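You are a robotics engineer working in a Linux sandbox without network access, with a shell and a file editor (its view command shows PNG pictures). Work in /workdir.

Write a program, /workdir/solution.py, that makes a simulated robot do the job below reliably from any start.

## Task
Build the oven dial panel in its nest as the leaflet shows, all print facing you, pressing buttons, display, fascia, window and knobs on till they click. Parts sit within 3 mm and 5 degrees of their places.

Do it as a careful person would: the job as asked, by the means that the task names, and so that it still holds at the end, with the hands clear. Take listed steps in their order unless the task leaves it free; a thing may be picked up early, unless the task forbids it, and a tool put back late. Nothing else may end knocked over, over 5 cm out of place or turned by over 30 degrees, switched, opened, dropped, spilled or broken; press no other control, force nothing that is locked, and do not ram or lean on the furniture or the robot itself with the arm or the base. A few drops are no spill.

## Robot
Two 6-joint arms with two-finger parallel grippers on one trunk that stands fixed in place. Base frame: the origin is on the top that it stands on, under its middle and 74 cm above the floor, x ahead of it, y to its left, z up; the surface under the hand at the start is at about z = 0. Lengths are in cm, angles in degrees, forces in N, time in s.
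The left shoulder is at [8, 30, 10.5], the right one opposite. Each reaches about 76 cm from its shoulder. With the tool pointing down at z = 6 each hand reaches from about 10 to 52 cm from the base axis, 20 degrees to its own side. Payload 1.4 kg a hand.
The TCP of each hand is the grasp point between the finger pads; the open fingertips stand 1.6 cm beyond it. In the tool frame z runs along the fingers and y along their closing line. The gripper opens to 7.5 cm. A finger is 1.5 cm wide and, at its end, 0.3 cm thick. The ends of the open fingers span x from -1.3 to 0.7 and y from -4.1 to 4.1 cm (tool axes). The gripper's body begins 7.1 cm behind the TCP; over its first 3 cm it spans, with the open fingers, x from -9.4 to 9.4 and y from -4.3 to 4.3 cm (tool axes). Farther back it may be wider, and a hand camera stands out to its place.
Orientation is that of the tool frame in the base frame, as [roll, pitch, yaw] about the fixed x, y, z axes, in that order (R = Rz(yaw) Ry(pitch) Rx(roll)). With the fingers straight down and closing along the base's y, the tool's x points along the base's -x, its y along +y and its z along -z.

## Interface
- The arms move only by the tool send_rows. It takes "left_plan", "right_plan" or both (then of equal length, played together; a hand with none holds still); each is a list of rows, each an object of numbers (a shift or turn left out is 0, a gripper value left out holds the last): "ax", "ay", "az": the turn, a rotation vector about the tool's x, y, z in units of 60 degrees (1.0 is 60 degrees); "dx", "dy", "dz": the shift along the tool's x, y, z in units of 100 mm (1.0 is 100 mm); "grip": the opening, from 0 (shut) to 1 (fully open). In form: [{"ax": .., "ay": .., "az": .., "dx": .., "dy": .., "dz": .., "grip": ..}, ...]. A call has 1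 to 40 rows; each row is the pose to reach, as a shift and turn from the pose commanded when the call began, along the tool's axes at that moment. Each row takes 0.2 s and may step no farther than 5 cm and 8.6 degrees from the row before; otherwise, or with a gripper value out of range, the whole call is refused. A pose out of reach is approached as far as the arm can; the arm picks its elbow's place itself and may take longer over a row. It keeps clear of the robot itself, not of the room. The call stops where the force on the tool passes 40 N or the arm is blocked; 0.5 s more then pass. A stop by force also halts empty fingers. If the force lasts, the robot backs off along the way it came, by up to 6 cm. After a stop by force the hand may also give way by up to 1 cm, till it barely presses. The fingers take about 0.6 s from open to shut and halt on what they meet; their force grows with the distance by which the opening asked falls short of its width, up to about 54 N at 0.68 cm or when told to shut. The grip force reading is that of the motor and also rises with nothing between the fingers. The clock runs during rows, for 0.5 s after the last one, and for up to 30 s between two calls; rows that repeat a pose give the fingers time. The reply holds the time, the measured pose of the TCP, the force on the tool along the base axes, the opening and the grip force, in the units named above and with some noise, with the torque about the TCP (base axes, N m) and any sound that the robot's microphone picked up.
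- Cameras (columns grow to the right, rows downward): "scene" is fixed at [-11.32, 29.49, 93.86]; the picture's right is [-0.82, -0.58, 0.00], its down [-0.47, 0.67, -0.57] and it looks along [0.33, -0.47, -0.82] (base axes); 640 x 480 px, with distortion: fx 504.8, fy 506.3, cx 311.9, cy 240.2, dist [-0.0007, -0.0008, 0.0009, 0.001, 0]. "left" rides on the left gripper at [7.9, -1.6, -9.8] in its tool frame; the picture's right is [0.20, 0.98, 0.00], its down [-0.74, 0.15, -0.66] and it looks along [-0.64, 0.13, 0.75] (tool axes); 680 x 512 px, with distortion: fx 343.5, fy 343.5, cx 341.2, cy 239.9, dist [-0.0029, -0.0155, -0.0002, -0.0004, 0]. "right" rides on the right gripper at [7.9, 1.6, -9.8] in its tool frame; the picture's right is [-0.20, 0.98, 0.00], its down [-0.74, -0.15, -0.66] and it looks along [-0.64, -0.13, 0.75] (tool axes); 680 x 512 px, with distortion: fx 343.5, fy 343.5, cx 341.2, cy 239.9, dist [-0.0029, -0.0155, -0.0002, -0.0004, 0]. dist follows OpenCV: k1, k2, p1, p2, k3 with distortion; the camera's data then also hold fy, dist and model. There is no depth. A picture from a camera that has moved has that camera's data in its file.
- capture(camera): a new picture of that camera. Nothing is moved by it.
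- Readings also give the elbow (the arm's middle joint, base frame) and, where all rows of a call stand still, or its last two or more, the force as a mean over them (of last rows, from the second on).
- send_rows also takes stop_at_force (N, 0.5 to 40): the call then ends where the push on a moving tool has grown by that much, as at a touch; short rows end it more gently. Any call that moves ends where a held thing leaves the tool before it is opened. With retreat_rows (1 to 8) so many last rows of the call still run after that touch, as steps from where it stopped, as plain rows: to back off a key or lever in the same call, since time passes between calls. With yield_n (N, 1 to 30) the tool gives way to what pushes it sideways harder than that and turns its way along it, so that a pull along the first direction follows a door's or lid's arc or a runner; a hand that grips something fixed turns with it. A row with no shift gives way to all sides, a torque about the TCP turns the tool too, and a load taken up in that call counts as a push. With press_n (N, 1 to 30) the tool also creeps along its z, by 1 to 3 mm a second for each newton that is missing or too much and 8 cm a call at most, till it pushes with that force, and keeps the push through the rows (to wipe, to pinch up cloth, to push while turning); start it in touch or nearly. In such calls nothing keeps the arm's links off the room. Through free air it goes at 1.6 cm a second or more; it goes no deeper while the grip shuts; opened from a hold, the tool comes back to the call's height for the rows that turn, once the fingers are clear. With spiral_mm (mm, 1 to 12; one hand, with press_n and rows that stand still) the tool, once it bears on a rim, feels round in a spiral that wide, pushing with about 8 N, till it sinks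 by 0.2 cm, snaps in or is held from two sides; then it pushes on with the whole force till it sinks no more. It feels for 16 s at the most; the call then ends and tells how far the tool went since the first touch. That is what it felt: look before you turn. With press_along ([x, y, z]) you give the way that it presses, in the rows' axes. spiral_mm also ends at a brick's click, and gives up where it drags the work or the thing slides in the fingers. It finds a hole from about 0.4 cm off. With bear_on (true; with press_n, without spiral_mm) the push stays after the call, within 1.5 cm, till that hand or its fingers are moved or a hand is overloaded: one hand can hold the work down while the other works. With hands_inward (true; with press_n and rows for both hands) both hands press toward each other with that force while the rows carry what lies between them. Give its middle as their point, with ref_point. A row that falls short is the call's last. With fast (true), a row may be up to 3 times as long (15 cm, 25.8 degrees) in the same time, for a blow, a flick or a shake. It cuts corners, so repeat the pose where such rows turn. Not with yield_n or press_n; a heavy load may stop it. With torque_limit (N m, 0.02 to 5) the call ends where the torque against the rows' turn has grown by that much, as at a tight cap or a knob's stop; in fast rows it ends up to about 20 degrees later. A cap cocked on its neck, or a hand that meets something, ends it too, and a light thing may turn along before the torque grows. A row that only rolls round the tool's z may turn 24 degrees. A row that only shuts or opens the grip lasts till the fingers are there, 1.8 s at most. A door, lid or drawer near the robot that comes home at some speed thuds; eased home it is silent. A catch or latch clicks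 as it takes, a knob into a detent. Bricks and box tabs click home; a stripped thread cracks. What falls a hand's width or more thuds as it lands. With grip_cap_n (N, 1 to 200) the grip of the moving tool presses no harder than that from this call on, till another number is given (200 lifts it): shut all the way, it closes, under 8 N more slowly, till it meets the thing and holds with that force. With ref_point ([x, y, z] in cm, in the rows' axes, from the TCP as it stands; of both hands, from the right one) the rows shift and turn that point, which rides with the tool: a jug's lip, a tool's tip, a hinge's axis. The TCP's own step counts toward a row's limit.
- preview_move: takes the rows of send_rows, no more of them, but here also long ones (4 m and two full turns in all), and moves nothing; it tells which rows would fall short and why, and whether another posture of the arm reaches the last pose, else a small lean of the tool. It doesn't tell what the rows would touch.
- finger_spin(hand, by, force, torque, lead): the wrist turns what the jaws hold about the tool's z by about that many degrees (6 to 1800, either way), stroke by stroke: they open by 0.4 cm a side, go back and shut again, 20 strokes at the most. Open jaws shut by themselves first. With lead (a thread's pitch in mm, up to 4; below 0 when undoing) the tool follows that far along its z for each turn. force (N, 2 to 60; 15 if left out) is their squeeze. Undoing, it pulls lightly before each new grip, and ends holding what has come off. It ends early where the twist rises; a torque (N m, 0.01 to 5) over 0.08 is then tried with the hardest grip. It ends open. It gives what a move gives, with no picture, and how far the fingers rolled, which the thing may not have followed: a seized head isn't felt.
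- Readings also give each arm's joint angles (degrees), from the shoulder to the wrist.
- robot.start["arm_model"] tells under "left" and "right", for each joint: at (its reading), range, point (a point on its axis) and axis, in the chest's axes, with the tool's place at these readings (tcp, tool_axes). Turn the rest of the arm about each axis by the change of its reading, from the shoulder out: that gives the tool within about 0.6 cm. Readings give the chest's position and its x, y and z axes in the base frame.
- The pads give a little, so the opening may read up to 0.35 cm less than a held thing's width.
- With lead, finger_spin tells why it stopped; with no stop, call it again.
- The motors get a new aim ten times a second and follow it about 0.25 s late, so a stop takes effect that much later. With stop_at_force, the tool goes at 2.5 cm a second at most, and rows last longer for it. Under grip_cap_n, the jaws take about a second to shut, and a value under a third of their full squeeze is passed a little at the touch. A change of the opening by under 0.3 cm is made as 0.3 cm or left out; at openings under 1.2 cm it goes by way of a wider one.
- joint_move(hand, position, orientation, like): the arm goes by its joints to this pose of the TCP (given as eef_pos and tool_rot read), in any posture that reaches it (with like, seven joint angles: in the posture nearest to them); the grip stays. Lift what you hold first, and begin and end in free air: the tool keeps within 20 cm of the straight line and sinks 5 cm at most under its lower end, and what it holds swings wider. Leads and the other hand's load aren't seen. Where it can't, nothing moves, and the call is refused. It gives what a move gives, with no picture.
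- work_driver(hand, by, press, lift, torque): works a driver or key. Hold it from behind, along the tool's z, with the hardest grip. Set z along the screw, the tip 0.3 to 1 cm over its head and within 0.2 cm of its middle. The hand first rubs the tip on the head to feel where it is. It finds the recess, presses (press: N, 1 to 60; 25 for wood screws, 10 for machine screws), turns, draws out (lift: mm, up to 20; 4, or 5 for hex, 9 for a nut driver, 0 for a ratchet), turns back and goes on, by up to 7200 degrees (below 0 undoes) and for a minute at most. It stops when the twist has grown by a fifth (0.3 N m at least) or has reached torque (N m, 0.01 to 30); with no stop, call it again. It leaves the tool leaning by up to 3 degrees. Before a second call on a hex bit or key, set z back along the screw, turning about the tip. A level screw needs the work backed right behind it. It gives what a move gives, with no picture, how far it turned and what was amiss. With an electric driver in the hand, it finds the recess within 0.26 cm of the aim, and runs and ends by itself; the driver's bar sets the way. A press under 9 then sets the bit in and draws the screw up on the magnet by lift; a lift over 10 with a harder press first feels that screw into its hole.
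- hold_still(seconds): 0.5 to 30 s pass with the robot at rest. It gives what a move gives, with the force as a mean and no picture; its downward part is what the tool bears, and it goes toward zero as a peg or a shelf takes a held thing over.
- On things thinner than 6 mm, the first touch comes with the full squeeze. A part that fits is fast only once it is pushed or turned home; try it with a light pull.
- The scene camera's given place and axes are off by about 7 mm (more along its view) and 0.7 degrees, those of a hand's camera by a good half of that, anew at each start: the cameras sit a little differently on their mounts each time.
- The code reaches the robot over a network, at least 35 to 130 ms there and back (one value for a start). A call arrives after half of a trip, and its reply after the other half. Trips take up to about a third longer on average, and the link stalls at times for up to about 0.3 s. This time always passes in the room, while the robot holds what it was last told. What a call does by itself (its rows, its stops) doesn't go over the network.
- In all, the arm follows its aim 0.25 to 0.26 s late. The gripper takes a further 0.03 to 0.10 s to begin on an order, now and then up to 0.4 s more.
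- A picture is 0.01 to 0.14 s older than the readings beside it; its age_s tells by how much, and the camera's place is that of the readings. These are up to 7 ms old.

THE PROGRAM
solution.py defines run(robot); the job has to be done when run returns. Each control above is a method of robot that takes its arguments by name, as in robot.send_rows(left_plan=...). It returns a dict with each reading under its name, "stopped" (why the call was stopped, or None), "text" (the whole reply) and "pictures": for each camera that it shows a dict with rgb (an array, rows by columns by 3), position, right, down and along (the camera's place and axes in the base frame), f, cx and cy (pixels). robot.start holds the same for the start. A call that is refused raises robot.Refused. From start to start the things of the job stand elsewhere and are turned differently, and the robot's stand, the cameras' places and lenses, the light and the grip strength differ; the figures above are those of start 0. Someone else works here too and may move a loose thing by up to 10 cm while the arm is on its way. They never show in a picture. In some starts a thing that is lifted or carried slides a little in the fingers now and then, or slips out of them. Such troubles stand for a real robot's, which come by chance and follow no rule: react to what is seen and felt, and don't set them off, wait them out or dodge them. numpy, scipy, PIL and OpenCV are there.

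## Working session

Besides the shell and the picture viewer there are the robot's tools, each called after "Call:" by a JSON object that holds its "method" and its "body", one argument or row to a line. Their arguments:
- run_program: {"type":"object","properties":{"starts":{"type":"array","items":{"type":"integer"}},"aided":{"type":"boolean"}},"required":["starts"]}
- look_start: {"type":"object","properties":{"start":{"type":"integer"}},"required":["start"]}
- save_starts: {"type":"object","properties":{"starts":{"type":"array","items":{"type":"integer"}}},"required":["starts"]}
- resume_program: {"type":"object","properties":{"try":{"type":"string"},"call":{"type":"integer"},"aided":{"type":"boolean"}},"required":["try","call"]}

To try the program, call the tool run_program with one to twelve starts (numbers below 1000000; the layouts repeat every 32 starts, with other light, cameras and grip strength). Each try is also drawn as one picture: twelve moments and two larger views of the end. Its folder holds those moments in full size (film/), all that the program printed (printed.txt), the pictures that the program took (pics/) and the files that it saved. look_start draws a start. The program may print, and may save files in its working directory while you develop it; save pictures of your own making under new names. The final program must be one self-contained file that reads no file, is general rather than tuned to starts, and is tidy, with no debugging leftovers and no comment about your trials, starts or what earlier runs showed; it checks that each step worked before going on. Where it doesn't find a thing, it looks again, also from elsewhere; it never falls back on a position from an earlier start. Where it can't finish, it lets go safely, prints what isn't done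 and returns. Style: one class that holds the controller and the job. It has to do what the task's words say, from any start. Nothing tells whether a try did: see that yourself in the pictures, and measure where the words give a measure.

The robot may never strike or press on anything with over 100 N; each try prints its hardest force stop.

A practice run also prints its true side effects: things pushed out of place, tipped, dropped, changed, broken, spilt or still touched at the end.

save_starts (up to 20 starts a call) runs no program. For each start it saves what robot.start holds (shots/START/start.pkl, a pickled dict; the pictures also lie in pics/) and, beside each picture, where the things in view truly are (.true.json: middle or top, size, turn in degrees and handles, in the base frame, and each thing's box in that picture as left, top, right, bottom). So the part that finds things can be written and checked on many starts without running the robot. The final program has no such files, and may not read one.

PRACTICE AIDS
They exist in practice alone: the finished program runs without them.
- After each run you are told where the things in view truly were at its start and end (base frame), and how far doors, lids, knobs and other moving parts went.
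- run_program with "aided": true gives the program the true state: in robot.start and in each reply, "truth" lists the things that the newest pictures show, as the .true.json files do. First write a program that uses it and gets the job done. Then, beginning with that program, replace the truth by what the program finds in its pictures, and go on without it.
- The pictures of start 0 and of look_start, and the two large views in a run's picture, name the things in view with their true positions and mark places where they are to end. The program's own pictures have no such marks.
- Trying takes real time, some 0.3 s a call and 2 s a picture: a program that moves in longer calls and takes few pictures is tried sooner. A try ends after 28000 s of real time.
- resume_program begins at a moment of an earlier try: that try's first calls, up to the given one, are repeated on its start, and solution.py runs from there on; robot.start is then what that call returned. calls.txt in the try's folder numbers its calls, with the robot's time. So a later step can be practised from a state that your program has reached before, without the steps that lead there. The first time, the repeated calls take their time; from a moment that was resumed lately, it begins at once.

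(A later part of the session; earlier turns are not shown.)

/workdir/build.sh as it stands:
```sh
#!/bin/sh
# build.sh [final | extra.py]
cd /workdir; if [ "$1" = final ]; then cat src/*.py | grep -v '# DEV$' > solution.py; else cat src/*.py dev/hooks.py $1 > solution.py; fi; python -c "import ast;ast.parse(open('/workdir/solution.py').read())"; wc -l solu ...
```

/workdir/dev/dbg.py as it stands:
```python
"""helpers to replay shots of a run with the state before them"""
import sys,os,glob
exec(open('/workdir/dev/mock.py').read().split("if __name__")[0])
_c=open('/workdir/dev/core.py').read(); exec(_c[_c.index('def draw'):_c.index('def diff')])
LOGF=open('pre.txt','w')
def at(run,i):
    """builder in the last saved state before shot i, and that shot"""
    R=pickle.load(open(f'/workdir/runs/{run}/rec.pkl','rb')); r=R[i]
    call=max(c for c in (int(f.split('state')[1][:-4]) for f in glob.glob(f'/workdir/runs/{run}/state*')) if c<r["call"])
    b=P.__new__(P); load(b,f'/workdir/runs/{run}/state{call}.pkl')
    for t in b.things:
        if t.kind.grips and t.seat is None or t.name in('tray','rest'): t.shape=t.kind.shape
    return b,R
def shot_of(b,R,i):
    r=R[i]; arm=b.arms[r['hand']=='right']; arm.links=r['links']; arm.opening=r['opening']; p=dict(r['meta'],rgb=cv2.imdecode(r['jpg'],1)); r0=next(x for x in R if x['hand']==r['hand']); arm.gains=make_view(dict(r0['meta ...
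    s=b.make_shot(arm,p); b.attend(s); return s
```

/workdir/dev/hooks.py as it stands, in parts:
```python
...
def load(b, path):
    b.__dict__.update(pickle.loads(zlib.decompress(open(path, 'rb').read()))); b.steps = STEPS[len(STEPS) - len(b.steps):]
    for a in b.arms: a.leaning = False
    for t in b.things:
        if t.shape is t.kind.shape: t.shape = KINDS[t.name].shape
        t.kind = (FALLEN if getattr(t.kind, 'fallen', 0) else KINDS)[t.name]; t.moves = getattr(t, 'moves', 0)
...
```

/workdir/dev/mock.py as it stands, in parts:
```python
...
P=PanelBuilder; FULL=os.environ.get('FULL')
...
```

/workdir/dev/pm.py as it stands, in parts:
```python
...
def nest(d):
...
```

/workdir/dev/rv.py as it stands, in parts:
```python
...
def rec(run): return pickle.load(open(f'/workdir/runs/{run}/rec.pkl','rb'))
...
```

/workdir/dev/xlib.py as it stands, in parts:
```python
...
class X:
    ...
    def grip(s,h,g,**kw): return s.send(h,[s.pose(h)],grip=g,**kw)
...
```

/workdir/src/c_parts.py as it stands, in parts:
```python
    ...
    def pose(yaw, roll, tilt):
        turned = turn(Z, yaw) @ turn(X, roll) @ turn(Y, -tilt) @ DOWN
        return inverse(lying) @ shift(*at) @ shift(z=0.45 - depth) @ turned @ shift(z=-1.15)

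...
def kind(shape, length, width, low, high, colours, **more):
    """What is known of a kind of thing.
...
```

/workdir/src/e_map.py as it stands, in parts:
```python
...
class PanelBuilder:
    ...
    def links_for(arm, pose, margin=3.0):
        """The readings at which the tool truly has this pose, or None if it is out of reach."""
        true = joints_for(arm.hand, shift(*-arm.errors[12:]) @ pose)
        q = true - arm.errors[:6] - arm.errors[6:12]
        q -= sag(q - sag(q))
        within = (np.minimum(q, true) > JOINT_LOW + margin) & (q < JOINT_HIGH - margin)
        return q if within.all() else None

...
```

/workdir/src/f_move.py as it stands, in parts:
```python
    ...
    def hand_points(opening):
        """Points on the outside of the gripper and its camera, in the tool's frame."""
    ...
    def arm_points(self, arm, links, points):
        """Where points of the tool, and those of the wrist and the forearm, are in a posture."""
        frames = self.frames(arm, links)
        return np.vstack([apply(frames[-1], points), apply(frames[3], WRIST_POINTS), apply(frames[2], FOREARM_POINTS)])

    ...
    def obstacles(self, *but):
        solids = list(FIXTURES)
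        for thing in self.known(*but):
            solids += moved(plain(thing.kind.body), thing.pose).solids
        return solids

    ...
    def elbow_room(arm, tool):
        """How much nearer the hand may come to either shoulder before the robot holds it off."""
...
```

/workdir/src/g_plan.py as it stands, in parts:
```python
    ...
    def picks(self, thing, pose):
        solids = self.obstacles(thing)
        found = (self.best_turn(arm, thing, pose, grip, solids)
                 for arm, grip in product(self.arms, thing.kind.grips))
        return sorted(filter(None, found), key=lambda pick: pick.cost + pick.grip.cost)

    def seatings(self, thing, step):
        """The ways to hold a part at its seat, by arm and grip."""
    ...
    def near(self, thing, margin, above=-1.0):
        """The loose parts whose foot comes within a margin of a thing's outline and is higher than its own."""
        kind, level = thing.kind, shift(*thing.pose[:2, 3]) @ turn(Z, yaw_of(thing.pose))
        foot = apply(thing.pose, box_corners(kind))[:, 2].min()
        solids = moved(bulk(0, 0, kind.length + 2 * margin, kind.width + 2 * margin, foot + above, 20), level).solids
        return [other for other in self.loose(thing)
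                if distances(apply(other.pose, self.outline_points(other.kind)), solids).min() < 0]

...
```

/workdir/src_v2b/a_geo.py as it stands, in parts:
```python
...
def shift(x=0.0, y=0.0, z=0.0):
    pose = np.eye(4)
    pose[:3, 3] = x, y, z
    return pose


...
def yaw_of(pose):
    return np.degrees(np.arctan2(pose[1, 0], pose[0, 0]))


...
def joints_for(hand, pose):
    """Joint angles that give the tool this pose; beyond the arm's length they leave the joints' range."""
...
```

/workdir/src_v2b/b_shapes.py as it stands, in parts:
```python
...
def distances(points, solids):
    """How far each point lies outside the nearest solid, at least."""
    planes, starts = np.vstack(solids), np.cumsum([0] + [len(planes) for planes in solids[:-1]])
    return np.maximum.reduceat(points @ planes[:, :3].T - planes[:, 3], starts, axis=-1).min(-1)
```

```bash
cd /workdir; ./build.sh; cd dev; export OMP_NUM_THREADS=1 OPENBLAS_NUM_THREADS=1; cat > /tmp/d109.py <<'E'
exec(open('/workdir/dev/dbg.py').read())
import glob
for f in ['/workdir/runs/029_start109/state27.pkl', sorted(glob.glob('/workdir/runs/020_start77/state*.pkl'),key=lambda s:int(s.split('state')[1][:-4]))[0]]:
    b=P.__new__(P); load(b,f); t=b.named['plate']
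    print(f, t.pose[:3,3], yaw_of(t.pose), 'nest', b.nest.pose[:3,3], [(o.name,o.pose[:3,3]) for o in b.near(t,3.0)])
    solids=b.obstacles(t)
    for arm in b.arms[:1]:
        print(arm.errors)
        for g in t.kind.grips:
            tool=t.pose@g.pose
            pts=np.vstack([b.hand_points(min(g.width+m,7.5)) for m in (0,1.5)])
            links,above=b.links_for(arm,tool),b.links_for(arm,shift(z=3)@tool)
            if links is None or above is None: print('  x',g.pose[0,3].round(1),g.tilt,'unreach',joints_for(arm.hand,tool).round()); continue
            p=b.arm_points(arm,links,pts)
            print('  x',g.pose[0,3].round(1),g.tilt,'q',links.round(),'room %.1f'%b.elbow_room(arm,tool),'gap %.2f'%min(distances(p+u*Z,solids).min() for u in (0,1.5,3)),'low %.2f'%p[:,2].min())
    print('picks',[(p.arm.hand,p.grip.tilt,round(p.cost,1)) for p in b.picks(t,t.pose)])
    print('seatings',[(p.arm.hand,p.grip.tilt,round(p.cost,1)) for p in b.seatings(t,b.steps[0])])
E
python /tmp/d109.py
```

```text
1931 solution.py
/workdir/runs/029_start109/state27.pkl [17.35 46.57 -0.47] -97.71023661606772 nest [28.72 24.57  0.81] []
[-0.29 -0.33  0.3   3.12 -1.29 -3.3  -0.04 -0.01 -0.    0.03 -0.1  -0.02  1.43  0.07 -0.36]
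  x 0.8 42 unreach [  12.  -45.  177.   26.   37. -114.]
  x 0.6 30 unreach [  27.  -48.  170.   35.   21. -127.]
  x 0.3 15 unreach [  44.  -38.  160.   42.    5. -141.]
  x -0.0 0 unreach [  55.  -23.  149.   51.   -5. -152.]
  x -0.3 15 unreach [  61.   -8.  137.   62.  -11. -161.]
  x -0.6 30 unreach [  65.    8.  126.   74.  -14. -168.]
  x -0.8 42 unreach [  67.   20.  116.   84.  -15. -172.]
  x -0.8 42 q [ 71.  38. 103.  77. -11.   8.] room 12.8 gap 5.44 low -0.77
  x -0.6 30 q [ 71.  26. 111.  68.  -9.  10.] room 11.3 gap 5.42 low -0.65
  x -0.3 15 q [ 70.  12. 123.  56.  -8.  14.] room 9.2 gap 5.24 low -0.56
  x 0.0 0 q [ 68.  -4. 134.  45.  -4.  18.] room 7.0 gap 2.13 low -0.66
  x 0.3 15 q [ 65. -20. 146.  35.   0.  22.] room 4.9 gap 0.24 low -0.73
  x 0.6 30 q [ 58. -37. 157.  27.   8.  27.] room 3.0 gap -0.23 low -0.77
  x 0.8 42 q [ 50. -51. 166.  23.  19.  32.] room 1.8 gap -0.21 low -0.83
  x -3.2 42 unreach [  33.  -38.  178.    6.   27. -137.]
  x -3.4 30 unreach [  43.  -37.  168.   21.   14. -143.]
  x -3.7 15 unreach [  53.  -27.  156.   35.    2. -150.]
  x -4.0 0 unreach [  60.  -13.  143.   48.   -6. -158.]
  x -4.3 15 unreach [  65.    1.  129.   62.  -10. -164.]
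  x -4.6 30 unreach [  68.   16.  116.   77.  -12. -170.]
  x -4.8 42 unreach [  69.   27.  105.   88.  -13. -174.]
  x -4.8 42 unreach [ 70.  46.  88.  87. -12.   5.]
  x -4.6 30 q [ 72.  34. 100.  73.  -9.   9.] room 15.1 gap 8.87 low -0.65
  x -4.3 15 q [ 72.  19. 112.  59.  -7.  12.] room 13.0 gap 8.92 low -0.56
  x -4.0 0 q [ 70.   5. 126.  45.  -5.  16.] room 10.7 gap 5.99 low -0.66
  x -3.7 15 q [ 68. -10. 139.  32.  -0.  19.] room 8.5 gap 3.63 low -0.73
  x -3.4 30 q [ 64. -25. 152.  20.   6.  23.] room 6.6 gap 2.17 low -0.76
  x -3.2 42 q [ 58. -36. 162.  10.  13.  25.] room 5.2 gap 1.67 low -0.83
  x 4.8 42 unreach [-17. -32. 173.  41.  42. -78.]
  x 4.6 30 q [  2. -56. 169.  53.  30. -97.] room -0.2 gap -1.67 low -0.66
  x 4.3 15 unreach [  27.  -48.  163.   52.    9. -125.]
  x 4.0 0 unreach [  46.  -34.  154.   56.   -5. -143.]
  x 3.7 15 unreach [  56.  -17.  144.   64.  -12. -156.]
  x 3.4 30 unreach [  62.   -0.  134.   73.  -15. -165.]
  x 3.2 42 unreach [  64.   12.  126.   81.  -16. -170.]
  x 3.2 42 q [ 70.  31. 114.  72. -11.   9.] room 9.1 gap 2.66 low -0.78
  x 3.4 30 q [ 69.  19. 122.  64. -10.  12.] room 7.6 gap 2.65 low -0.66
  x 3.7 15 q [ 68.   4. 132.  55.  -8.  16.] room 5.6 gap 1.37 low -0.57
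  x 4.0 0 q [ 65. -13. 142.  47.  -4.  21.] room 3.5 gap -0.79 low -0.67
  x 4.3 15 q [ 60. -31. 151.  40.   2.  27.] room 1.5 gap -1.65 low -0.74
  x 4.6 30 q [ 49. -49. 160.  38.  13.  36.] room -0.2 gap -1.06 low -0.77
  x 4.8 42 q [ 33. -62. 166.  40.  29.  46.] room -1.2 gap -0.94 low -0.83
picks []
seatings [('left', np.int64(15), np.float64(0.9)), ('left', 0, np.float64(1.1)), ('left', 15, np.float64(1.7)), ('left', np.int64(15), np.float64(1.4)), ('left', 0, np.float64(1.4)), ('left', 15, np.float64(2.2)), ('left', np.int64(15), np.float64(0.9)), ('left', 0, np.float64(1.3)), ('left', 15, np.float64(1.7)), ('left', np.int64(15), np.float64(1.2)), ('left', 0, np.float64(1.4)), ('left', 15, np.float64(1.7)), ('left', np.int64(15), np.float64(0.9)), ('left', 0, np.float64(1.0)), ('left', 15, np.float64(1.5)), ('left', np.int64(15), np.float64(1.5)), ('left', 0, np.float64(1.8))]
/workdir/runs/020_start77/state26.pkl [17.39 46.47  0.  ] -97.88858417554596 nest [28.77 24.47  0.81] []
[-0.16 -0.37  0.35  2.96 -1.45 -3.51  0.14  0.09  0.03 -0.48  0.54 -0.23  1.42 -0.02 -0.45]
  x 0.8 42 unreach [   9.  -36.  173.   29.   40. -112.]
  x 0.6 30 unreach [  22.  -40.  166.   37.   26. -124.]
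  x 0.3 15 unreach [  37.  -33.  157.   45.   11. -136.]
  x -0.0 0 unreach [  48.  -20.  146.   54.    0. -146.]
  x -0.3 15 unreach [  56.   -6.  135.   65.   -7. -154.]
  x -0.6 30 unreach [  61.    8.  123.   76.  -11. -161.]
  x -0.8 42 unreach [  63.   20.  114.   86.  -12. -166.]
  x -0.8 42 unreach [ 67.  39. 100.  82. -10.  11.]
  x -0.6 30 q [ 68.  26. 110.  71.  -6.  16.] room 11.6 gap 5.43 low 0.23
  x -0.3 15 q [ 66.  12. 120.  60.  -3.  19.] room 9.6 gap 5.33 low 0.30
  x 0.0 0 q [ 63.  -3. 131.  49.   1.  23.] room 7.4 gap 2.38 low 0.20
  x 0.3 15 q [ 58. -18. 143.  39.   7.  27.] room 5.3 gap 0.99 low 0.13
  x 0.6 30 q [ 51. -33. 154.  31.  16.  31.] room 3.5 gap 0.17 low 0.10
  x 0.8 42 q [ 42. -45. 162.  27.  26.  36.] room 2.2 gap -0.11 low 0.04
  x -3.2 42 unreach [  29.  -33.  174.   11.   32. -135.]
  x -3.4 30 unreach [  38.  -32.  165.   25.   21. -140.]
  x -3.7 15 unreach [  47.  -24.  153.   38.    8. -146.]
  x -4.0 0 unreach [  55.  -11.  140.   52.    0. -153.]
  x -4.3 15 unreach [  60.    2.  127.   65.   -6. -159.]
  x -4.6 30 unreach [  64.   16.  114.   79.   -9. -164.]
  x -4.8 42 unreach [  66.   28.  103.   90.  -11. -168.]
  x -4.8 42 unreach [68. 46. 87. 88. -9. 10.]
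  x -4.6 30 q [70. 34. 98. 75. -5. 15.] room 15.4 gap 7.26 low 0.24
  x -4.3 15 q [ 68.  20. 110.  62.  -3.  17.] room 13.3 gap 8.82 low 0.30
  x -4.0 0 q [ 66.   5. 123.  49.   1.  20.] room 11.1 gap 6.25 low 0.20
  x -3.7 15 q [ 63.  -9. 136.  36.   6.  23.] room 8.9 gap 3.80 low 0.13
  x -3.4 30 q [ 58. -23. 149.  24.  13.  25.] room 6.9 gap 2.24 low 0.10
  x -3.2 42 q [ 52. -33. 159.  14.  21.  27.] room 5.6 gap 1.83 low 0.04
  x 4.8 42 q [-19. -30. 169.  49.  42. -72.] room -0.7 gap -1.59 low 0.11
  x 4.6 30 q [ -0. -45. 166.  53.  31. -95.] room 0.4 gap -1.42 low 0.23
  x 4.3 15 unreach [  21.  -40.  159.   53.   13. -120.]
  x 4.0 0 unreach [  39.  -29.  151.   59.    0. -136.]
  x 3.7 15 unreach [  50.  -15.  142.   66.   -8. -149.]
  x 3.4 30 unreach [  57.    1.  132.   75.  -12. -158.]
  x 3.2 42 unreach [  60.   13.  124.   83.  -14. -163.]
  x 3.2 42 q [ 67.  31. 113.  75.  -9.  15.] room 9.3 gap 2.73 low 0.11
  x 3.4 30 q [ 66.  19. 120.  67.  -7.  18.] room 7.9 gap 2.68 low 0.23
  x 3.7 15 q [ 63.   4. 129.  58.  -4.  22.] room 6.0 gap 1.91 low 0.30
  x 4.0 0 q [ 59. -11. 139.  50.   1.  27.] room 4.0 gap 0.25 low 0.20
  x 4.3 15 q [ 52. -27. 148.  44.   8.  33.] room 2.0 gap -0.77 low 0.13
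  x 4.6 30 q [ 41. -43. 157.  41.  20.  41.] room 0.4 gap -0.74 low 0.10
  x 4.8 42 q [ 26. -53. 162.  42.  35.  52.] room -0.7 gap -0.81 low 0.03
picks [('left', 0, np.float64(0.2)), ('left', np.int64(15), np.float64(0.2)), ('left', 0, np.float64(0.1)), ('left', 15, np.float64(1.1)), ('left', np.int64(15), np.float64(0.2)), ('left', np.int64(15), np.float64(0.2)), ('left', 15, np.float64(0.6)), ('left', 0, np.float64(1.4)), ('left', np.int64(30), np.float64(0.6)), ('left', np.int64(30), np.float64(0.6)), ('left', np.int64(30), np.float64(0.6)), ('left', 30, np.float64(3.2)), ('left', 30, np.float64(1.9)), ('left', np.int64(42), np.float64(1.1)), ('left', 42, np.float64(3.4))]
seatings [('left', np.int64(15), np.float64(0.9)), ('left', 0, np.float64(1.1)), ('left', 15, np.float64(1.6)), ('left', np.int64(15), np.float64(1.3)), ('left', 0, np.float64(1.4)), ('left', 15, np.float64(2.2)), ('left', np.int64(15), np.float64(0.9)), ('left', 0, np.float64(1.3)), ('left', 15, np.float64(1.7)), ('left', np.int64(15), np.float64(1.1)), ('left', 0, np.float64(1.4)), ('left', 15, np.float64(1.7)), ('left', np.int64(15), np.float64(0.9)), ('left', 0, np.float64(1.0)), ('left', 15, np.float64(1.5)), ('left', np.int64(15), np.float64(1.5)), ('left', 0, np.float64(1.8))]
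```

Call:
{"method": "look_start", "body": {
  "start": 109
}}

```text
clock: 0.0
left_eef_pos: [39.78, 29.52, 12.02]
left_tool_rot: [-179.5, -0.2, -180.0]
left_wrist_force: [-0.6, -0.2, 0.4]
left_moment: [0.01, 0.03, 0.0]
left_gripper_width: 7.49
left_grip_force: 0.0
left_joint angles: [0.5, 24.8, 0.0, 75.4, 80.0, 89.5, 0.6]
left_elbow: [19.11, 29.89, 34.5]
right_eef_pos: [39.63, -29.54, 12.42]
right_tool_rot: [179.6, -1.1, -180.0]
right_wrist_force: [0.5, 0.2, -0.3]
right_moment: [-0.03, 0.02, 0.02]
right_gripper_width: 7.49
right_grip_force: 0.0
right_joint angles: [0.5, 25.4, 0.0, 73.7, 81.9, 89.5, 0.5]
right_elbow: [19.3, -29.9, 34.3]
chest position: [0.01, 0.01, 10.48]
chest axes: [[1.0, 0.0, 0.0], [0.0, 1.0, 0.0], [0.0, 0.0, 1.0]]
pictures: runs/030_start109/pics/000_scene.png, runs/030_start109/pics/000_right.png, runs/030_start109/pics/000_left.png
```

```bash
cd /workdir/dev; export OMP_NUM_THREADS=1 OPENBLAS_NUM_THREADS=1; cat rv.py; cat t_sv.py; python - <<'E'
import pickle,numpy as np
np.set_printoptions(precision=2,suppress=True)
R=pickle.load(open('/workdir/runs/029_start109/rec.pkl','rb'))
for i,r in enumerate(R[:24]):
    print(i,r['hand'],r['call'],[(f[0],round(f[2],2),int(f[3]),(r['cam']@f[1])[:3,3]) for f in r['fits'] if f[0] in('plate',)], [(f[0],round(f[2],2)) for f in r['fits'] if f[0] in('nest','tray','rest')])
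E
grep -n -A1 SURVEY ../runs/029_start109/log.txt | cut -c1-700 | head -8
```

```text
"""rv.py RUN_start idx[:name|:raw|:x,y,w,h];.. [scale]  -- draws recorded fits"""
from core import *
def shape_of(name,parts):
    s=KINDS[name.strip('*')].carried if '*' in name else KINDS[name].shape
    if name=='nest' or name=='board' and parts>5:
        own=np.eye(4) if name=='nest' else STEPS[5].seat; L=[s]
        for st in STEPS[0 if name=='nest' else 6:parts]:
            m=moved(KINDS[st.name].fitted,inverse(own)@st.seat); L.append(m if st.base==name and st.name!='board' else plain(m))
        s=joined(L)
    return s
def rec(run): return pickle.load(open(f'/workdir/runs/{run}/rec.pkl','rb'))
def view_of(r,grip=True):
    p=dict(r['meta']); p['rgb']=cv2.imdecode(r['jpg'],1); v=make_view(p)
    if grip: cover_gripper(v,r['hand'],r['mount'],r['opening'])
    return v
if __name__=='__main__':
    R=rec(sys.argv[1]); sc=float(sys.argv[3]) if len(sys.argv)>3 else 1.3; ims=[]
    for spec in sys.argv[2].split(';' if ';' in sys.argv[2] or ':' in sys.argv[2] else ','):
        if not spec: continue
        i,*o=spec.split(':'); r=R[int(i)]; raw='raw' in o; v=view_of(r,not raw)
        names=[x for x in o if x.strip('*') in KINDS]; box=[x for x in o if ',' in x]
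        items=[] if raw else [(shape_of(f[0],f[4] if isinstance(f[4],int) else 0),f[1]) for f in r['fits'] if not names or f[0] in names]
        im=draw(v,items,sc,crop=bool(names) and not box)
        if box: x,y,w,h=(np.array(box[0].split(','),int)*sc).astype(int); im=im[y:y+h,x:x+w].copy()
        cv2.putText(im,i,(3,14),0,.5,(0,255,255)); ims.append(im)
    sheet(ims)
"""replay first sweep of runs against truth: python t_sv.py N 014_start24 010_start2 ..."""
import sys,os,json
exec(open('/workdir/dev/mock.py').read().split("if __name__")[0])
LOGF=open('pre.txt','w')
NM={'grey back plate':'plate','dial board':'board','brass spacer':'spacer','silver-topped knob':'knob','black fascia':'fascia','display window':'window','digit display':'display'}
def truth(s):
    out=[]
    for c in ('scene','left','right'):
        j=json.load(open(f'/workdir/shots/{s%32}/pics/000_{c}.true.json'))
        out+=[(NM.get(t['name'],t['name'].split()[0]),np.array(t['centre']),t['yaw']) for t in (j['things'] if isinstance(j,dict) else j)]
    return out
def replay(run,n=10):
    s=int(run.split('start')[1]); shots=[]
    if run.startswith('010'):
        L=pickle.load(open(f'/workdir/runs/{run}/log.pkl','rb')); start=dict(L[0][3]); start['pictures']={'left':L[0][2],'right':L[1][2]}
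        b=P(Record(start=start)); b.calls=0; b.surveying=True
        for tag,h,p,r,t in L:
            arm=b.arms[h=='right']; arm.opening=r[h+'_gripper_width']; arm.links=joints_for(h,read_tool(r,h))
            if tag=='start': b.find_mount(arm,p)
            elif tag!='open': shots.append(b.make_shot(arm,p))
        return b,shots
    start=pickle.load(open(f'/workdir/shots/{s%32}/start.pkl','rb')); R=pickle.load(open(f'/workdir/runs/{run}/rec.pkl','rb'))
    b=P(Record(start=start)); b.calls=0; b.surveying=True
    for r in R[:n]:
        arm=b.arms[r['hand']=='right']; arm.mount=r['mount']; arm.opening=r['opening']; arm.links=r['links']; p=dict(r['meta'],rgb=cv2.imdecode(r['jpg'],1))
        arm.given_mount=inverse(tool_pose(arm.hand,r['links']))@read_camera(p) if s>31 else arm.given_mount
        shots.append(b.make_shot(arm,p))
    return b,shots
if __name__=='__main__':
  for run in sys.argv[2:]:
    b,shots=replay(run,int(sys.argv[1])); out=[]; H=[]; b.look_closer=lambda p,k:H.append((sys._getframe(1).f_locals['thing'],p)); f0=b.find
    def f(th,shots,wary=False):
        h=f0(th,shots,wary); th.hints=h; th.sure=th.pose is not None
        return h if th.sure else (f0(th,shots),h)[1]
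    b.find=f; t0=time.process_time(); b.search(shots,True); T=truth(int(run.split('start')[1]))
    for th in b.things:
        best=getattr(th,'best',None); sc=best and 'c%.0f s%.0f'%(best.colour*100,best.share*100); tt=[t for t in T if t[0]==th.name]
        at=th.pose[:3,3] if th.pose is not None else (getattr(th,'hints',[])+[None])[0]
        err=min([np.hypot(*(t[1]-at)[:2]) for t in tt],default=-1) if at is not None else -1
        if th.pose is None and best: out.append('%s MISSING %s hint %s err %.1f'%(th.name,sc,np.round(th.hints)[:3,:2].tolist() if th.hints else None,err))
        elif th.pose is None: pass
        elif err>1.5 or th.name in('display',) or not getattr(th,'sure',1): out.append('%s %s err %.1f%s'%(th.name[:3]+'?'*(not th.sure),sc,err,at[:2].round() if err<0 or err>1.5 else ''))
        if th.pose is not None and th.kind.keyed and tt and abs((yaw_of(th.pose)-tt[0][2]+180)%360-180)>12: out.append(th.name+' YAW %.0f vs %.0f'%(yaw_of(th.pose),tt[0][2]))
    print(run[4:],'%.0fs'%(time.process_time()-t0),'; '.join(out),flush=True)
    for arm in b.arms: arm.command=arm.joints=arm.links; arm.aim=tool_pose(arm.hand,arm.links); arm.grip=0
    b.calls=int(run.split('start')[1]); del b.look_closer,b.find; save(b)
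0 left 2 [('plate', np.float64(0.56), 182, array([18.36, 49.35, -0.84]))] [('nest', np.float64(0.85)), ('rest', np.float64(0.53))]
1 left 4 [('plate', np.float64(0.65), 209, array([18.95, 47.56, -0.88]))] [('nest', np.float64(0.87)), ('tray', np.float64(0.85)), ('rest', np.float64(0.62))]
2 left 6 [('plate', np.float64(0.8), 71, array([18.66, 45.58, -1.48]))] [('nest', np.float64(0.89)), ('rest', np.float64(0.61))]
3 left 8 [] [('nest', np.float64(0.87)), ('tray', np.float64(0.92))]
4 left 10 [] [('nest', np.float64(0.88)), ('tray', np.float64(0.85))]
5 right 14 [] []
6 right 16 [] [('tray', np.float64(0.94))]
7 right 18 [] [('tray', np.float64(0.9))]
8 right 20 [] [('tray', np.float64(0.83))]
9 right 22 [('plate', np.float64(0.73), 131, array([16.54, 45.07, -1.08]))] [('nest', np.float64(0.81)), ('tray', np.float64(0.82)), ('rest', np.float64(0.7))]
10 right 27 [] [('nest', np.float64(0.83)), ('tray', np.float64(0.77)), ('rest', np.float64(0.92))]
11 left 31 [('plate', np.float64(0.59), 193, array([17.65, 46.34, -0.51]))] [('nest', np.float64(0.85)), ('rest', np.float64(0.56))]
12 left 33 [('plate', np.float64(0.66), 213, array([17.62, 46.57, -0.44]))] [('nest', np.float64(0.87)), ('tray', np.float64(0.87)), ('rest', np.float64(0.61))]
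13 left 35 [('plate', np.float64(0.79), 72, array([17.34, 46.53, -0.46]))] [('nest', np.float64(0.9)), ('rest', np.float64(0.61))]
14 left 37 [] [('nest', np.float64(0.87)), ('tray', np.float64(0.92))]
15 left 39 [] [('nest', np.float64(0.87)), ('tray', np.float64(0.87))]
16 right 43 [] []
17 right 45 [] [('tray', np.float64(0.93))]
18 right 47 [] [('tray', np.float64(0.91))]
19 right 49 [] [('tray', np.float64(0.84))]
20 right 51 [('plate', np.float64(0.72), 132, array([17.47, 46.61,  0.16]))] [('nest', np.float64(0.8)), ('tray', np.float64(0.81)), ('rest', np.float64(0.7))]
21 right 56 [] [('nest', np.float64(0.81)), ('tray', np.float64(0.75)), ('rest', np.float64(0.92))]
22 left 60 [('plate', np.float64(0.58), 189, array([17.62, 46.33, -0.59]))] [('nest', np.float64(0.84)), ('rest', np.float64(0.51))]
23 left 62 [('plate', np.float64(0.65), 208, array([17.59, 46.54, -0.46]))] [('nest', np.float64(0.87)), ('tray', np.float64(0.84)), ('rest', np.float64(0.63))]
3:SURVEY call 0 shot 0
4-  leaflet 55.2,23.1,-87 c165 s0; tray 27.7,-10.3,-90 c65 s82; rest 40.6,59.2,-79 c59 s62; plate 17.4,46.6,-98 c73 s65; fascia 52.5,-15.9,-52 c69 s76; board 37.6,58.6,-78 c53 s64; window 45.1,55.6,-79 c65 s92; display 42.3,21.2,123 c87 s73; knob 30.0,-20.4,0 c63 s70; knob 30.1,-15.7,0 c47 s65; red 24.9,-12.1,0 c81 s90; orange 25.0,0.0,0 c65 s86; yellow 24.8,-20.1,-0 c83 s81; white 24.9,-8.0,0 c74 s93; blue 24.8,-16.1,0 c84 s76; green 25.0,-4.0,0 c83 s83; spacer 30.0,-11.6,0 c73 s74; spacer 29.9,-8.0,0 c69 s75; spacer 30.1,-3.9,-0 c66 s78; spacer 30.0,-11.5,-0 c32 s74
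--
7:SURVEY call 27 shot 11
8-  leaflet 55.2,23.1,-87 c165 s0; tray 27.7,-10.2,-90 c67 s81; rest 40.6,59.2,-78 c57 s61; plate 17.4,46.5,-98 c73 s66; fascia 52.5,-15.9,-52 c70 s75; board 37.6,58.6,-78 c52 s64; window 45.2,55.6,-79 c65 s86; display 42.3,21.3,123 c87 s70; knob 30.0,-20.4,0 c65 s71; knob 30.2,-15.6,-0 c41 s66; red 25.0,-12.0,0 c82 s91; orange 25.1,-0.0,0 c63 s92; yellow 24.8,-20.1,0 c84 s81; white 24.9,-8.0,0 c74 s91; blue 24.8,-16.1,0 c83 s74; green 25.0,-4.0,0 c82 s81; spacer 30.1,-7.7,-0 c67 s73; spacer 30.1,-11.5,-0 c73 s71; spacer 30.2,-3.9,-0 c70 s74; spacer 30.2,-0.1,0 c51 s79
--
11:SURVEY call 56 shot 22
12-  leaflet 55.2,23.1,-87 c165 s0; tray 27.7,-10.2,-90 c67 s85; rest 40.6,59.2,-79 c58 s63; plate 17.4,46.5,-98 c73 s65; fascia 52.5,-15.9,-52 c70 s74; board 37.6,58.6,-78 c53 s63; window 45.2,55.6,-79 c66 s92; display 42.4,21.2,123 c87 s71; knob 30.0,-20.4,0 c63 s71; knob 30.2,-15.6,-0 c45 s68; red 25.0,-12.0,-0 c80 s90; orange 25.1,-0.0,0 c64 s91; yellow 24.8,-20.1,0 c83 s81; white 24.9,-8.0,0 c73 s95; blue 24.8,-16.1,0 c83 s77; green 25.0,-4.1,0 c83 s84; spacer 30.0,-11.6,-0 c75 s73; spacer 30.1,-7.7,0 c71 s73; spacer 30.1,-3.9,-0 c67 s78; spacer 30.2,-0.0,-0 c49 s80
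```

```bash
cd /workdir; cat src/d_vision.py
```

```text
# ---------------------------------------------------------------- measuring in a picture

def project(view, points):
    """Pixels of points given in the camera's frame; NaN for those far outside the view."""
    depth = np.where(points[..., 2] > 0.5, points[..., 2], np.nan)
    x, y = points[..., 0] / depth, points[..., 1] / depth
    r2 = x * x + y * y
    r2 = np.where(r2 < 3.0, r2, np.nan)
    k1, k2, p1, p2, k3 = view.dist
    radial = 1 + r2 * (k1 + r2 * (k2 + r2 * k3))
    return np.stack([view.cx + view.fx * (x * radial + 2 * p1 * x * y + p2 * (r2 + 2 * x * x)),
                     view.cy + view.fy * (y * radial + p1 * (r2 + 2 * y * y) + 2 * p2 * x * y)], -1)


def sample(image, pixels, how=cv2.INTER_LINEAR):
    return cv2.remap(image, np.nan_to_num(pixels, nan=-9.0).astype(np.float32), None, how)


def tone(rgb):
    """Colour as (a third of log brightness, red against green, blue against green)."""
    red, green, blue = np.moveaxis(np.log(np.asarray(rgb, np.float32) + 14), -1, 0)
    return np.stack([(red + green + blue) / 9, red - green, blue - green], -1)


def make_view(picture, gains=None):
    """A picture, balanced so that the table top has its usual colour; a first balance comes from the grey gripper."""
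    rgb = picture["rgb"].astype(np.float32)
    if gains is None:
        gains = GRIPPER / np.median(rgb[-50:, 280:400], axis=(0, 1))
    few = rgb[::4, ::4].reshape(-1, 3)
    light, red, blue = (tone(few * gains) - tone(TABLE)).T
    table = few[(np.hypot(red, blue) < 0.14) & (abs(light) < 0.25)]
    if len(table) > 600:
        gains = TABLE / np.median(table, axis=0)
    rgb = cv2.GaussianBlur(rgb * np.float32(gains), (0, 0), 0.6)
    return Record(rgb=rgb, gains=gains, free=np.ones(rgb.shape[:2], np.uint8), fx=picture["f"],
                  fy=picture.get("fy", picture["f"]), cx=picture["cx"], cy=picture["cy"],
                  dist=np.asarray(picture.get("dist", np.zeros(5)), float))


def find_edges(view, seen, pose, reach):
    """For each sample, the steps in colour that lie within `reach` pixels across its edge."""
    pixels = project(view, apply(pose, seen.points))
    along = project(view, apply(pose, seen.points + 0.01 * seen.along)) - pixels
    normals = unit(along)[:, ::-1] * [1, -1]
    across = project(view, apply(pose, seen.points + 0.01 * seen.across)) - pixels
    normals *= np.sign(np.sum(normals * across, 1, keepdims=True))
    usable = np.flatnonzero(np.isfinite(normals).all(1) & (sample(view.free, pixels[None], cv2.INTER_NEAREST)[0] > 0))
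    if len(usable) < 4:
        return None
    pixels, normals = pixels[usable], normals[usable]
    step = 0.5 if reach < 6 else 1.0
    offsets, gap = np.arange(-reach - 2, reach + 2.01, step), int(1 / step)
    line = pixels[:, None] + normals[:, None] * offsets[None, :, None]
    profile = sum(sample(view.rgb, line + k * normals[:, None, ::-1] * [1, -1]) for k in (-1, 0, 1)) / 3
    slope = np.linalg.norm(profile[:, 3 * gap:-gap] - profile[:, gap:-3 * gap], axis=2)
    tones, offsets = tone(profile), offsets[2 * gap:-2 * gap]
    before, after = tones[:, :-4 * gap], tones[:, 4 * gap:]
    inner, outer = tone(seen.inner[usable])[:, None], tone(seen.outer[usable])[:, None]
    wanted = np.where(np.isnan(outer), (before + after) / 2, outer) - inner
    agreement = np.nan_to_num(np.sum(unit(after - before) * unit(wanted), 2), nan=1.0)
    agreement = np.clip(np.where(np.isnan(outer[..., 0]), agreement * 5, agreement * 2 - 0.3), 0, 1)
    left, middle, right = slope[:, :-2], slope[:, 1:-1], slope[:, 2:]
    peak = (middle > left) & (middle >= right)
    peak &= sample(view.free, line[:, 2 * gap + 1:-2 * gap - 1], cv2.INTER_NEAREST) > 0
    strength = peak * agreement[:, 1:-1] * middle ** 2 / (middle ** 2 + 14.0 ** 2)
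    place = offsets[1:-1] + step * 0.5 * (left - right) / np.minimum(left - 2 * middle + right, -1e-6)
    best = np.argsort(-strength, 1)[:, :4]
    return Record(points=seen.points[usable], pixels=pixels, normals=normals,
                  place=np.take_along_axis(np.where(peak, place, 0), best, 1),
                  strength=np.take_along_axis(strength, best, 1))


def match(view, found, pose, width):
    """Distance from each sample to its likeliest step, and that step's weight."""
    moved_by = np.sum((project(view, apply(pose, found.points)) - found.pixels) * found.normals, 1)
    gaps = found.place - np.nan_to_num(moved_by, nan=99.0)[:, None]
    weights = found.strength / (1 + (gaps / width) ** 2) ** 2
    rows, best = np.arange(len(gaps)), weights.argmax(1)
    return gaps[rows, best], weights[rows, best]


def slopes(view, found, pose):
    """Pixels that each sample moves across its edge per unit twist of the shape."""
    points = apply(pose, found.points)
    gain = found.normals * [view.fx, view.fy] / points[:, 2:]
    push = np.column_stack([gain, -np.sum(gain * points[:, :2], 1) / points[:, 2]]) @ pose[:3, :3]
    return np.hstack([push, np.radians(np.cross(found.points, push))])


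def fit(view, shape, guess, doubt, reaches=(10, 5, 3), start=None):
    """The shape's pose in the camera's frame, from a guess and its covariance `doubt`.

    The result also holds what the picture tells of the pose, and the share and number of samples that lie on an edge.
    """
    pose, prior = guess if start is None else start, np.linalg.inv(doubt)
    for reach in reaches:
        seen = visible_edges(shape, inverse(pose)[:3, 3])
        found = find_edges(view, seen, pose, reach) if len(seen.index) else None
        if found is None:
            return Record(pose=guess, samples=0, share=0.0, count=0.0, merit=0.0, information=np.zeros((6, 6)))
        for width in reach * np.array([0.8, 0.6, 0.45, 0.35, 0.3]):
            gaps, weights = match(view, found, pose, width)
            slope = slopes(view, found, pose)
            weighted = slope.T * weights / max(1.0, width / 2) ** 2
            information = weighted @ slope
            pull = weighted @ gaps - prior @ to_twist(inverse(guess) @ pose)
            pose = pose @ to_pose(np.linalg.solve(information + prior, pull))
    # Long edges fit anywhere along their length, so the samples that fix that place have half the say.
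    weights, lengthwise = match(view, found, pose, 1.6)[1], slope[:, 0] ** 2
    lengthwise += 4 * np.mean(np.sum(slope[:, :2] ** 2, 1)) / len(slope)
    share = np.sqrt(weights.mean() * np.average(weights, weights=lengthwise))
    return Record(pose=pose, information=information, samples=len(weights), share=share, count=share * len(weights),
                  merit=share ** 2 * len(weights), found=found)


def fit_widely(view, shape, guess, doubt):
    """As fit, but tried from enough starts to cover the doubt."""
    points = visible_edges(shape, inverse(guess)[:3, 3]).points
    pixels = project(view, apply(guess, points))
    shown = sample(view.free, pixels[None], cv2.INTER_NEAREST)[0] > 0 if len(points) else []
    if np.sum(shown) < 4:
        return fit(view, shape, guess, doubt)
    root = np.linalg.cholesky(doubt)
    moves = [(project(view, apply(guess @ to_pose(0.01 * twist), points)) - pixels)[shown].ravel() for twist in root.T]
    ways, sizes, _ = np.linalg.svd(np.nan_to_num(moves) / (0.01 * np.sqrt(np.sum(shown))), full_matrices=False)
    steps = [np.arange(-n, n + 1) * 14 / max(size, 1.0)
             for size, most in zip(sizes, (4, 3, 1)) for n in [min(most, int(size / 6))]]
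    starts = [guess @ to_pose(root @ ways[:, :3] @ step) for step in product(*steps)]
    if len(starts) > 3:
        starts = [guess, *sorted(starts, key=lambda start: -fit(view, shape, guess, doubt, (10,), start).merit)[:3]]
    reaches = (12, 6, 3) if sizes[0] > 2.5 else (7, 4, 3)
    return max((fit(view, shape, guess, doubt, reaches, start) for start in starts), key=lambda f: f.merit)


def polish(view, shape, guess, doubt, best, effort):
    """Refits from random poses near a poor fit, half of them turned back toward the guess, to leave wrong edges."""
    chance, prior = np.random.default_rng(0), np.linalg.inv(doubt)
    for tries, (pixels, back) in enumerate(cycle(product((3, 6, 12), (0, 1)))):
        if best.share < 0.2 or tries >= effort * (0.8 - best.share):
            return best
        slope = slopes(view, best.found, best.pose)
        leverage = slope.T @ slope / len(slope)
        if pixels < 3 * np.sqrt(np.trace(leverage @ doubt)):
            twist = np.linalg.cholesky(np.linalg.inv(prior + 3 * leverage / pixels ** 2)) @ chance.normal(size=6)
            twist[2:] += back * chance.uniform() * to_twist(inverse(best.pose) @ guess)[2:]
            other = fit(view, shape, guess, doubt, (pixels + 1, 3), best.pose @ to_pose(twist))
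            best = other if other.merit > 1.04 * best.merit else best


def fit_well(view, shape, guess, doubt):
    return polish(view, shape, guess, doubt, fit_widely(view, shape, guess, doubt), 80)


def box_corners(kind, margin=0.0):
    x, y = kind.length / 2 + margin, kind.width / 2 + margin
    return np.array(list(product((-x, x), (-y, y), (kind.low, kind.high))))


def likeness(tones, colours):
    """How near tones come to one of the colours; hue counts more than saturation."""
    best = 0.0
    for light, *chroma in tone(colours):
        (red, blue), strength = unit(np.add(chroma, 1e-4)), np.hypot(*chroma)
        scales = [[1 / 0.15, 0, 0], np.divide([0, red, blue], 0.16 + 0.17 * strength), np.divide([0, -blue, red], 0.16)]
        gaps = (tones - np.float32([light, *chroma])) @ np.float32(scales).T
        best = np.maximum(best, np.exp(-0.5 * np.sum(gaps ** 2, -1)))
    return best


def spot(view, camera, kind, free):
    """Level poses, with scores, where a thing's colours fill its outline and the ground shows round it.

    The poses face the robot. `free` is 0 where not to look, and 2 on what the thing may lie on.
    """
    scale = np.clip(10 / kind.width, 1.5, 5.0)
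    x, y = np.meshgrid(np.arange(max(camera[0, 3] - 55, -5), 72, 1 / scale),
                       np.arange(camera[1, 3] - 55, camera[1, 3] + 55, 1 / scale))
    level = np.full(x.shape, kind.raised[0] - kind.low + kind.face)
    pixels = project(view, apply(inverse(camera), np.dstack([x, y, level])))
    free, tones = sample(free, pixels, cv2.INTER_NEAREST), tone(sample(view.rgb, pixels))
    near = np.min([np.hypot(x - at[0], y - at[1]) for at in SHOULDER.values()], 0) < 68
    near &= np.hypot(x + 2, y) > 9  # the robot's trunk
    body = likeness(tones, kind.colours)
    ground = np.maximum(likeness(tones, [TABLE]), np.where(free == 2, 1.0, 0.45) * (1 - body))
    layers = [ground - 0.35, body - 0.25] + ([likeness(tones, kind.core[2]) - 0.25] if kind.core else [])
    size = int((np.hypot(kind.length, kind.width) / 2 + 2) * scale)
    u, v = np.meshgrid(*[np.arange(-size, size + 1) / scale] * 2)
    yaws, scores = [0] if kind.round else np.arange(-180, 0, 5 if kind.length > 10 else 15), []
    for yaw in np.radians(yaws):
        along, across = abs(u * np.cos(yaw) + v * np.sin(yaw)), abs(v * np.cos(yaw) - u * np.sin(yaw))
        out = np.maximum(along - kind.length / 2, across - kind.width / 2)
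        out = np.hypot(u, v) - kind.width / 2 if kind.round else out
        core = (along < kind.core[0] / 2) & (across < kind.core[1] / 2) if kind.core else np.False_
        zones = (out > 0.4) & (out < 1.4), (out < 0) & ~core, core
        means = [cv2.filter2D(np.float32(layer * (free > 0)), -1, np.float32(zone / zone.sum()),
                              borderType=cv2.BORDER_CONSTANT) for layer, zone in zip(layers, zones)]
        scores.append(np.prod(np.maximum(means, 0), 0) ** (1 / len(means)) / 0.7)
    best, which, found = np.max(scores, 0) * near, np.argmax(scores, 0), []
    for _ in range(3):
        i = np.unravel_index(best.argmax(), best.shape)
        if best[i] > 0.25:
            found.append((best[i], shift(x[i], y[i], kind.raised[0] - kind.low) @ turn(Z, yaws[which[i]])))
        best[np.hypot(x - x[i], y - y[i]) < max(kind.width, 1.5)] = 0
    return found


# The outlines of a finger (y from its pad outward), of the two carriages and of the gripper's body.
FINGER = np.array([[0.7, 2.4, -7.4], [0.7, 2.4, -5.16], [-5.15, 0.2, -3.68], [0.7, 0.0, -7.4], [-5.15, 0.2, -7.4],
                   [0.68, 0.76, -1.25], [0.68, 0.0, -1.25], [-2.95, 0.0, -1.25]])
FINGER_END = np.array([[0.68, 0.76, -1.25], [0.68, 0.0, -1.25], [-2.95, 0.0, -1.25], [0.68, 0.38, 0.95],
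                       [0.7, 0.12, 1.4], [0.7, 0.0, 1.4], [0.33, 0.03, 1.6], [-0.75, 0.0, 1.2]])
CARRIAGES = (np.array(list(product((-3.0, 1.1), (-3.7, 2.4), (-9.5, -6.6)))),
             np.array(list(product((-9.0, -2.0), (-3.7, 2.4), (-9.5, -6.6)))))
BODY = np.array(list(product((-9.0, 0.5), (-4.6, 4.6), (-14.0, -7.2))))


def cover(view, free, points, margin, value=0):
    """Fills the convex outline of points in the camera's frame."""
    if points[:, 2].max() < 1:
        return
    pixels = points[:, :2] / np.maximum(points[:, 2:], 0.3) * [view.fx, view.fy] + [view.cx, view.cy]
    exact = project(view, points)
    hull = cv2.convexHull(np.where(np.isnan(exact), pixels, exact).round().astype(np.int32))
    cv2.fillConvexPoly(free, hull, value)
    cv2.polylines(free, [hull], True, value, 2 * margin + 1)


def blanked(view, kind, pose):
    """The view less the pixels that a thing hides; its pose is in the camera's frame."""
    outline = circle(0, 0, kind.width, 12) if kind.round else rectangle(0, 0, kind.length, kind.width)
    free = np.ones_like(view.free)
    cover(view, free, apply(pose, [(x, y, z) for x, y in outline for z in (kind.low, min(kind.high, 1.1))]), 3)
    if kind.opening:
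        cover(view, free, apply(pose, [(x, y, 0) for x, y in rectangle(0, 0, *kind.opening) * 0.9]), 0, 1)
    return altered(view, free=free * view.free)


def cover_gripper(view, hand, mount, opening, margin=3):
    """Marks the pixels that the gripper fills; `mount` is the camera's pose in the tool's frame."""
    near = 1 if hand == "left" else -1
    pieces = [(FINGER, 1), (FINGER, -1), (FINGER_END, 1), (FINGER_END, -1), (CARRIAGES[0], near),
              (CARRIAGES[1], -near)]
    for points, side in pieces:
        cover(view, view.free, apply(inverse(mount), (points + [0, opening / 2, 0]) * [1, side, 1]), margin)
    cover(view, view.free, apply(inverse(mount), BODY), margin)
```

```bash
cd /workdir/dev; export OMP_NUM_THREADS=1 OPENBLAS_NUM_THREADS=1; python rv.py 029_start109 "12:plate;11:plate;12:raw" 1.6 && python -c "
import cv2; i=cv2.imread('/workdir/view/a.png'); print(i.shape)"
```

```text
(1299, 1090, 3)
```

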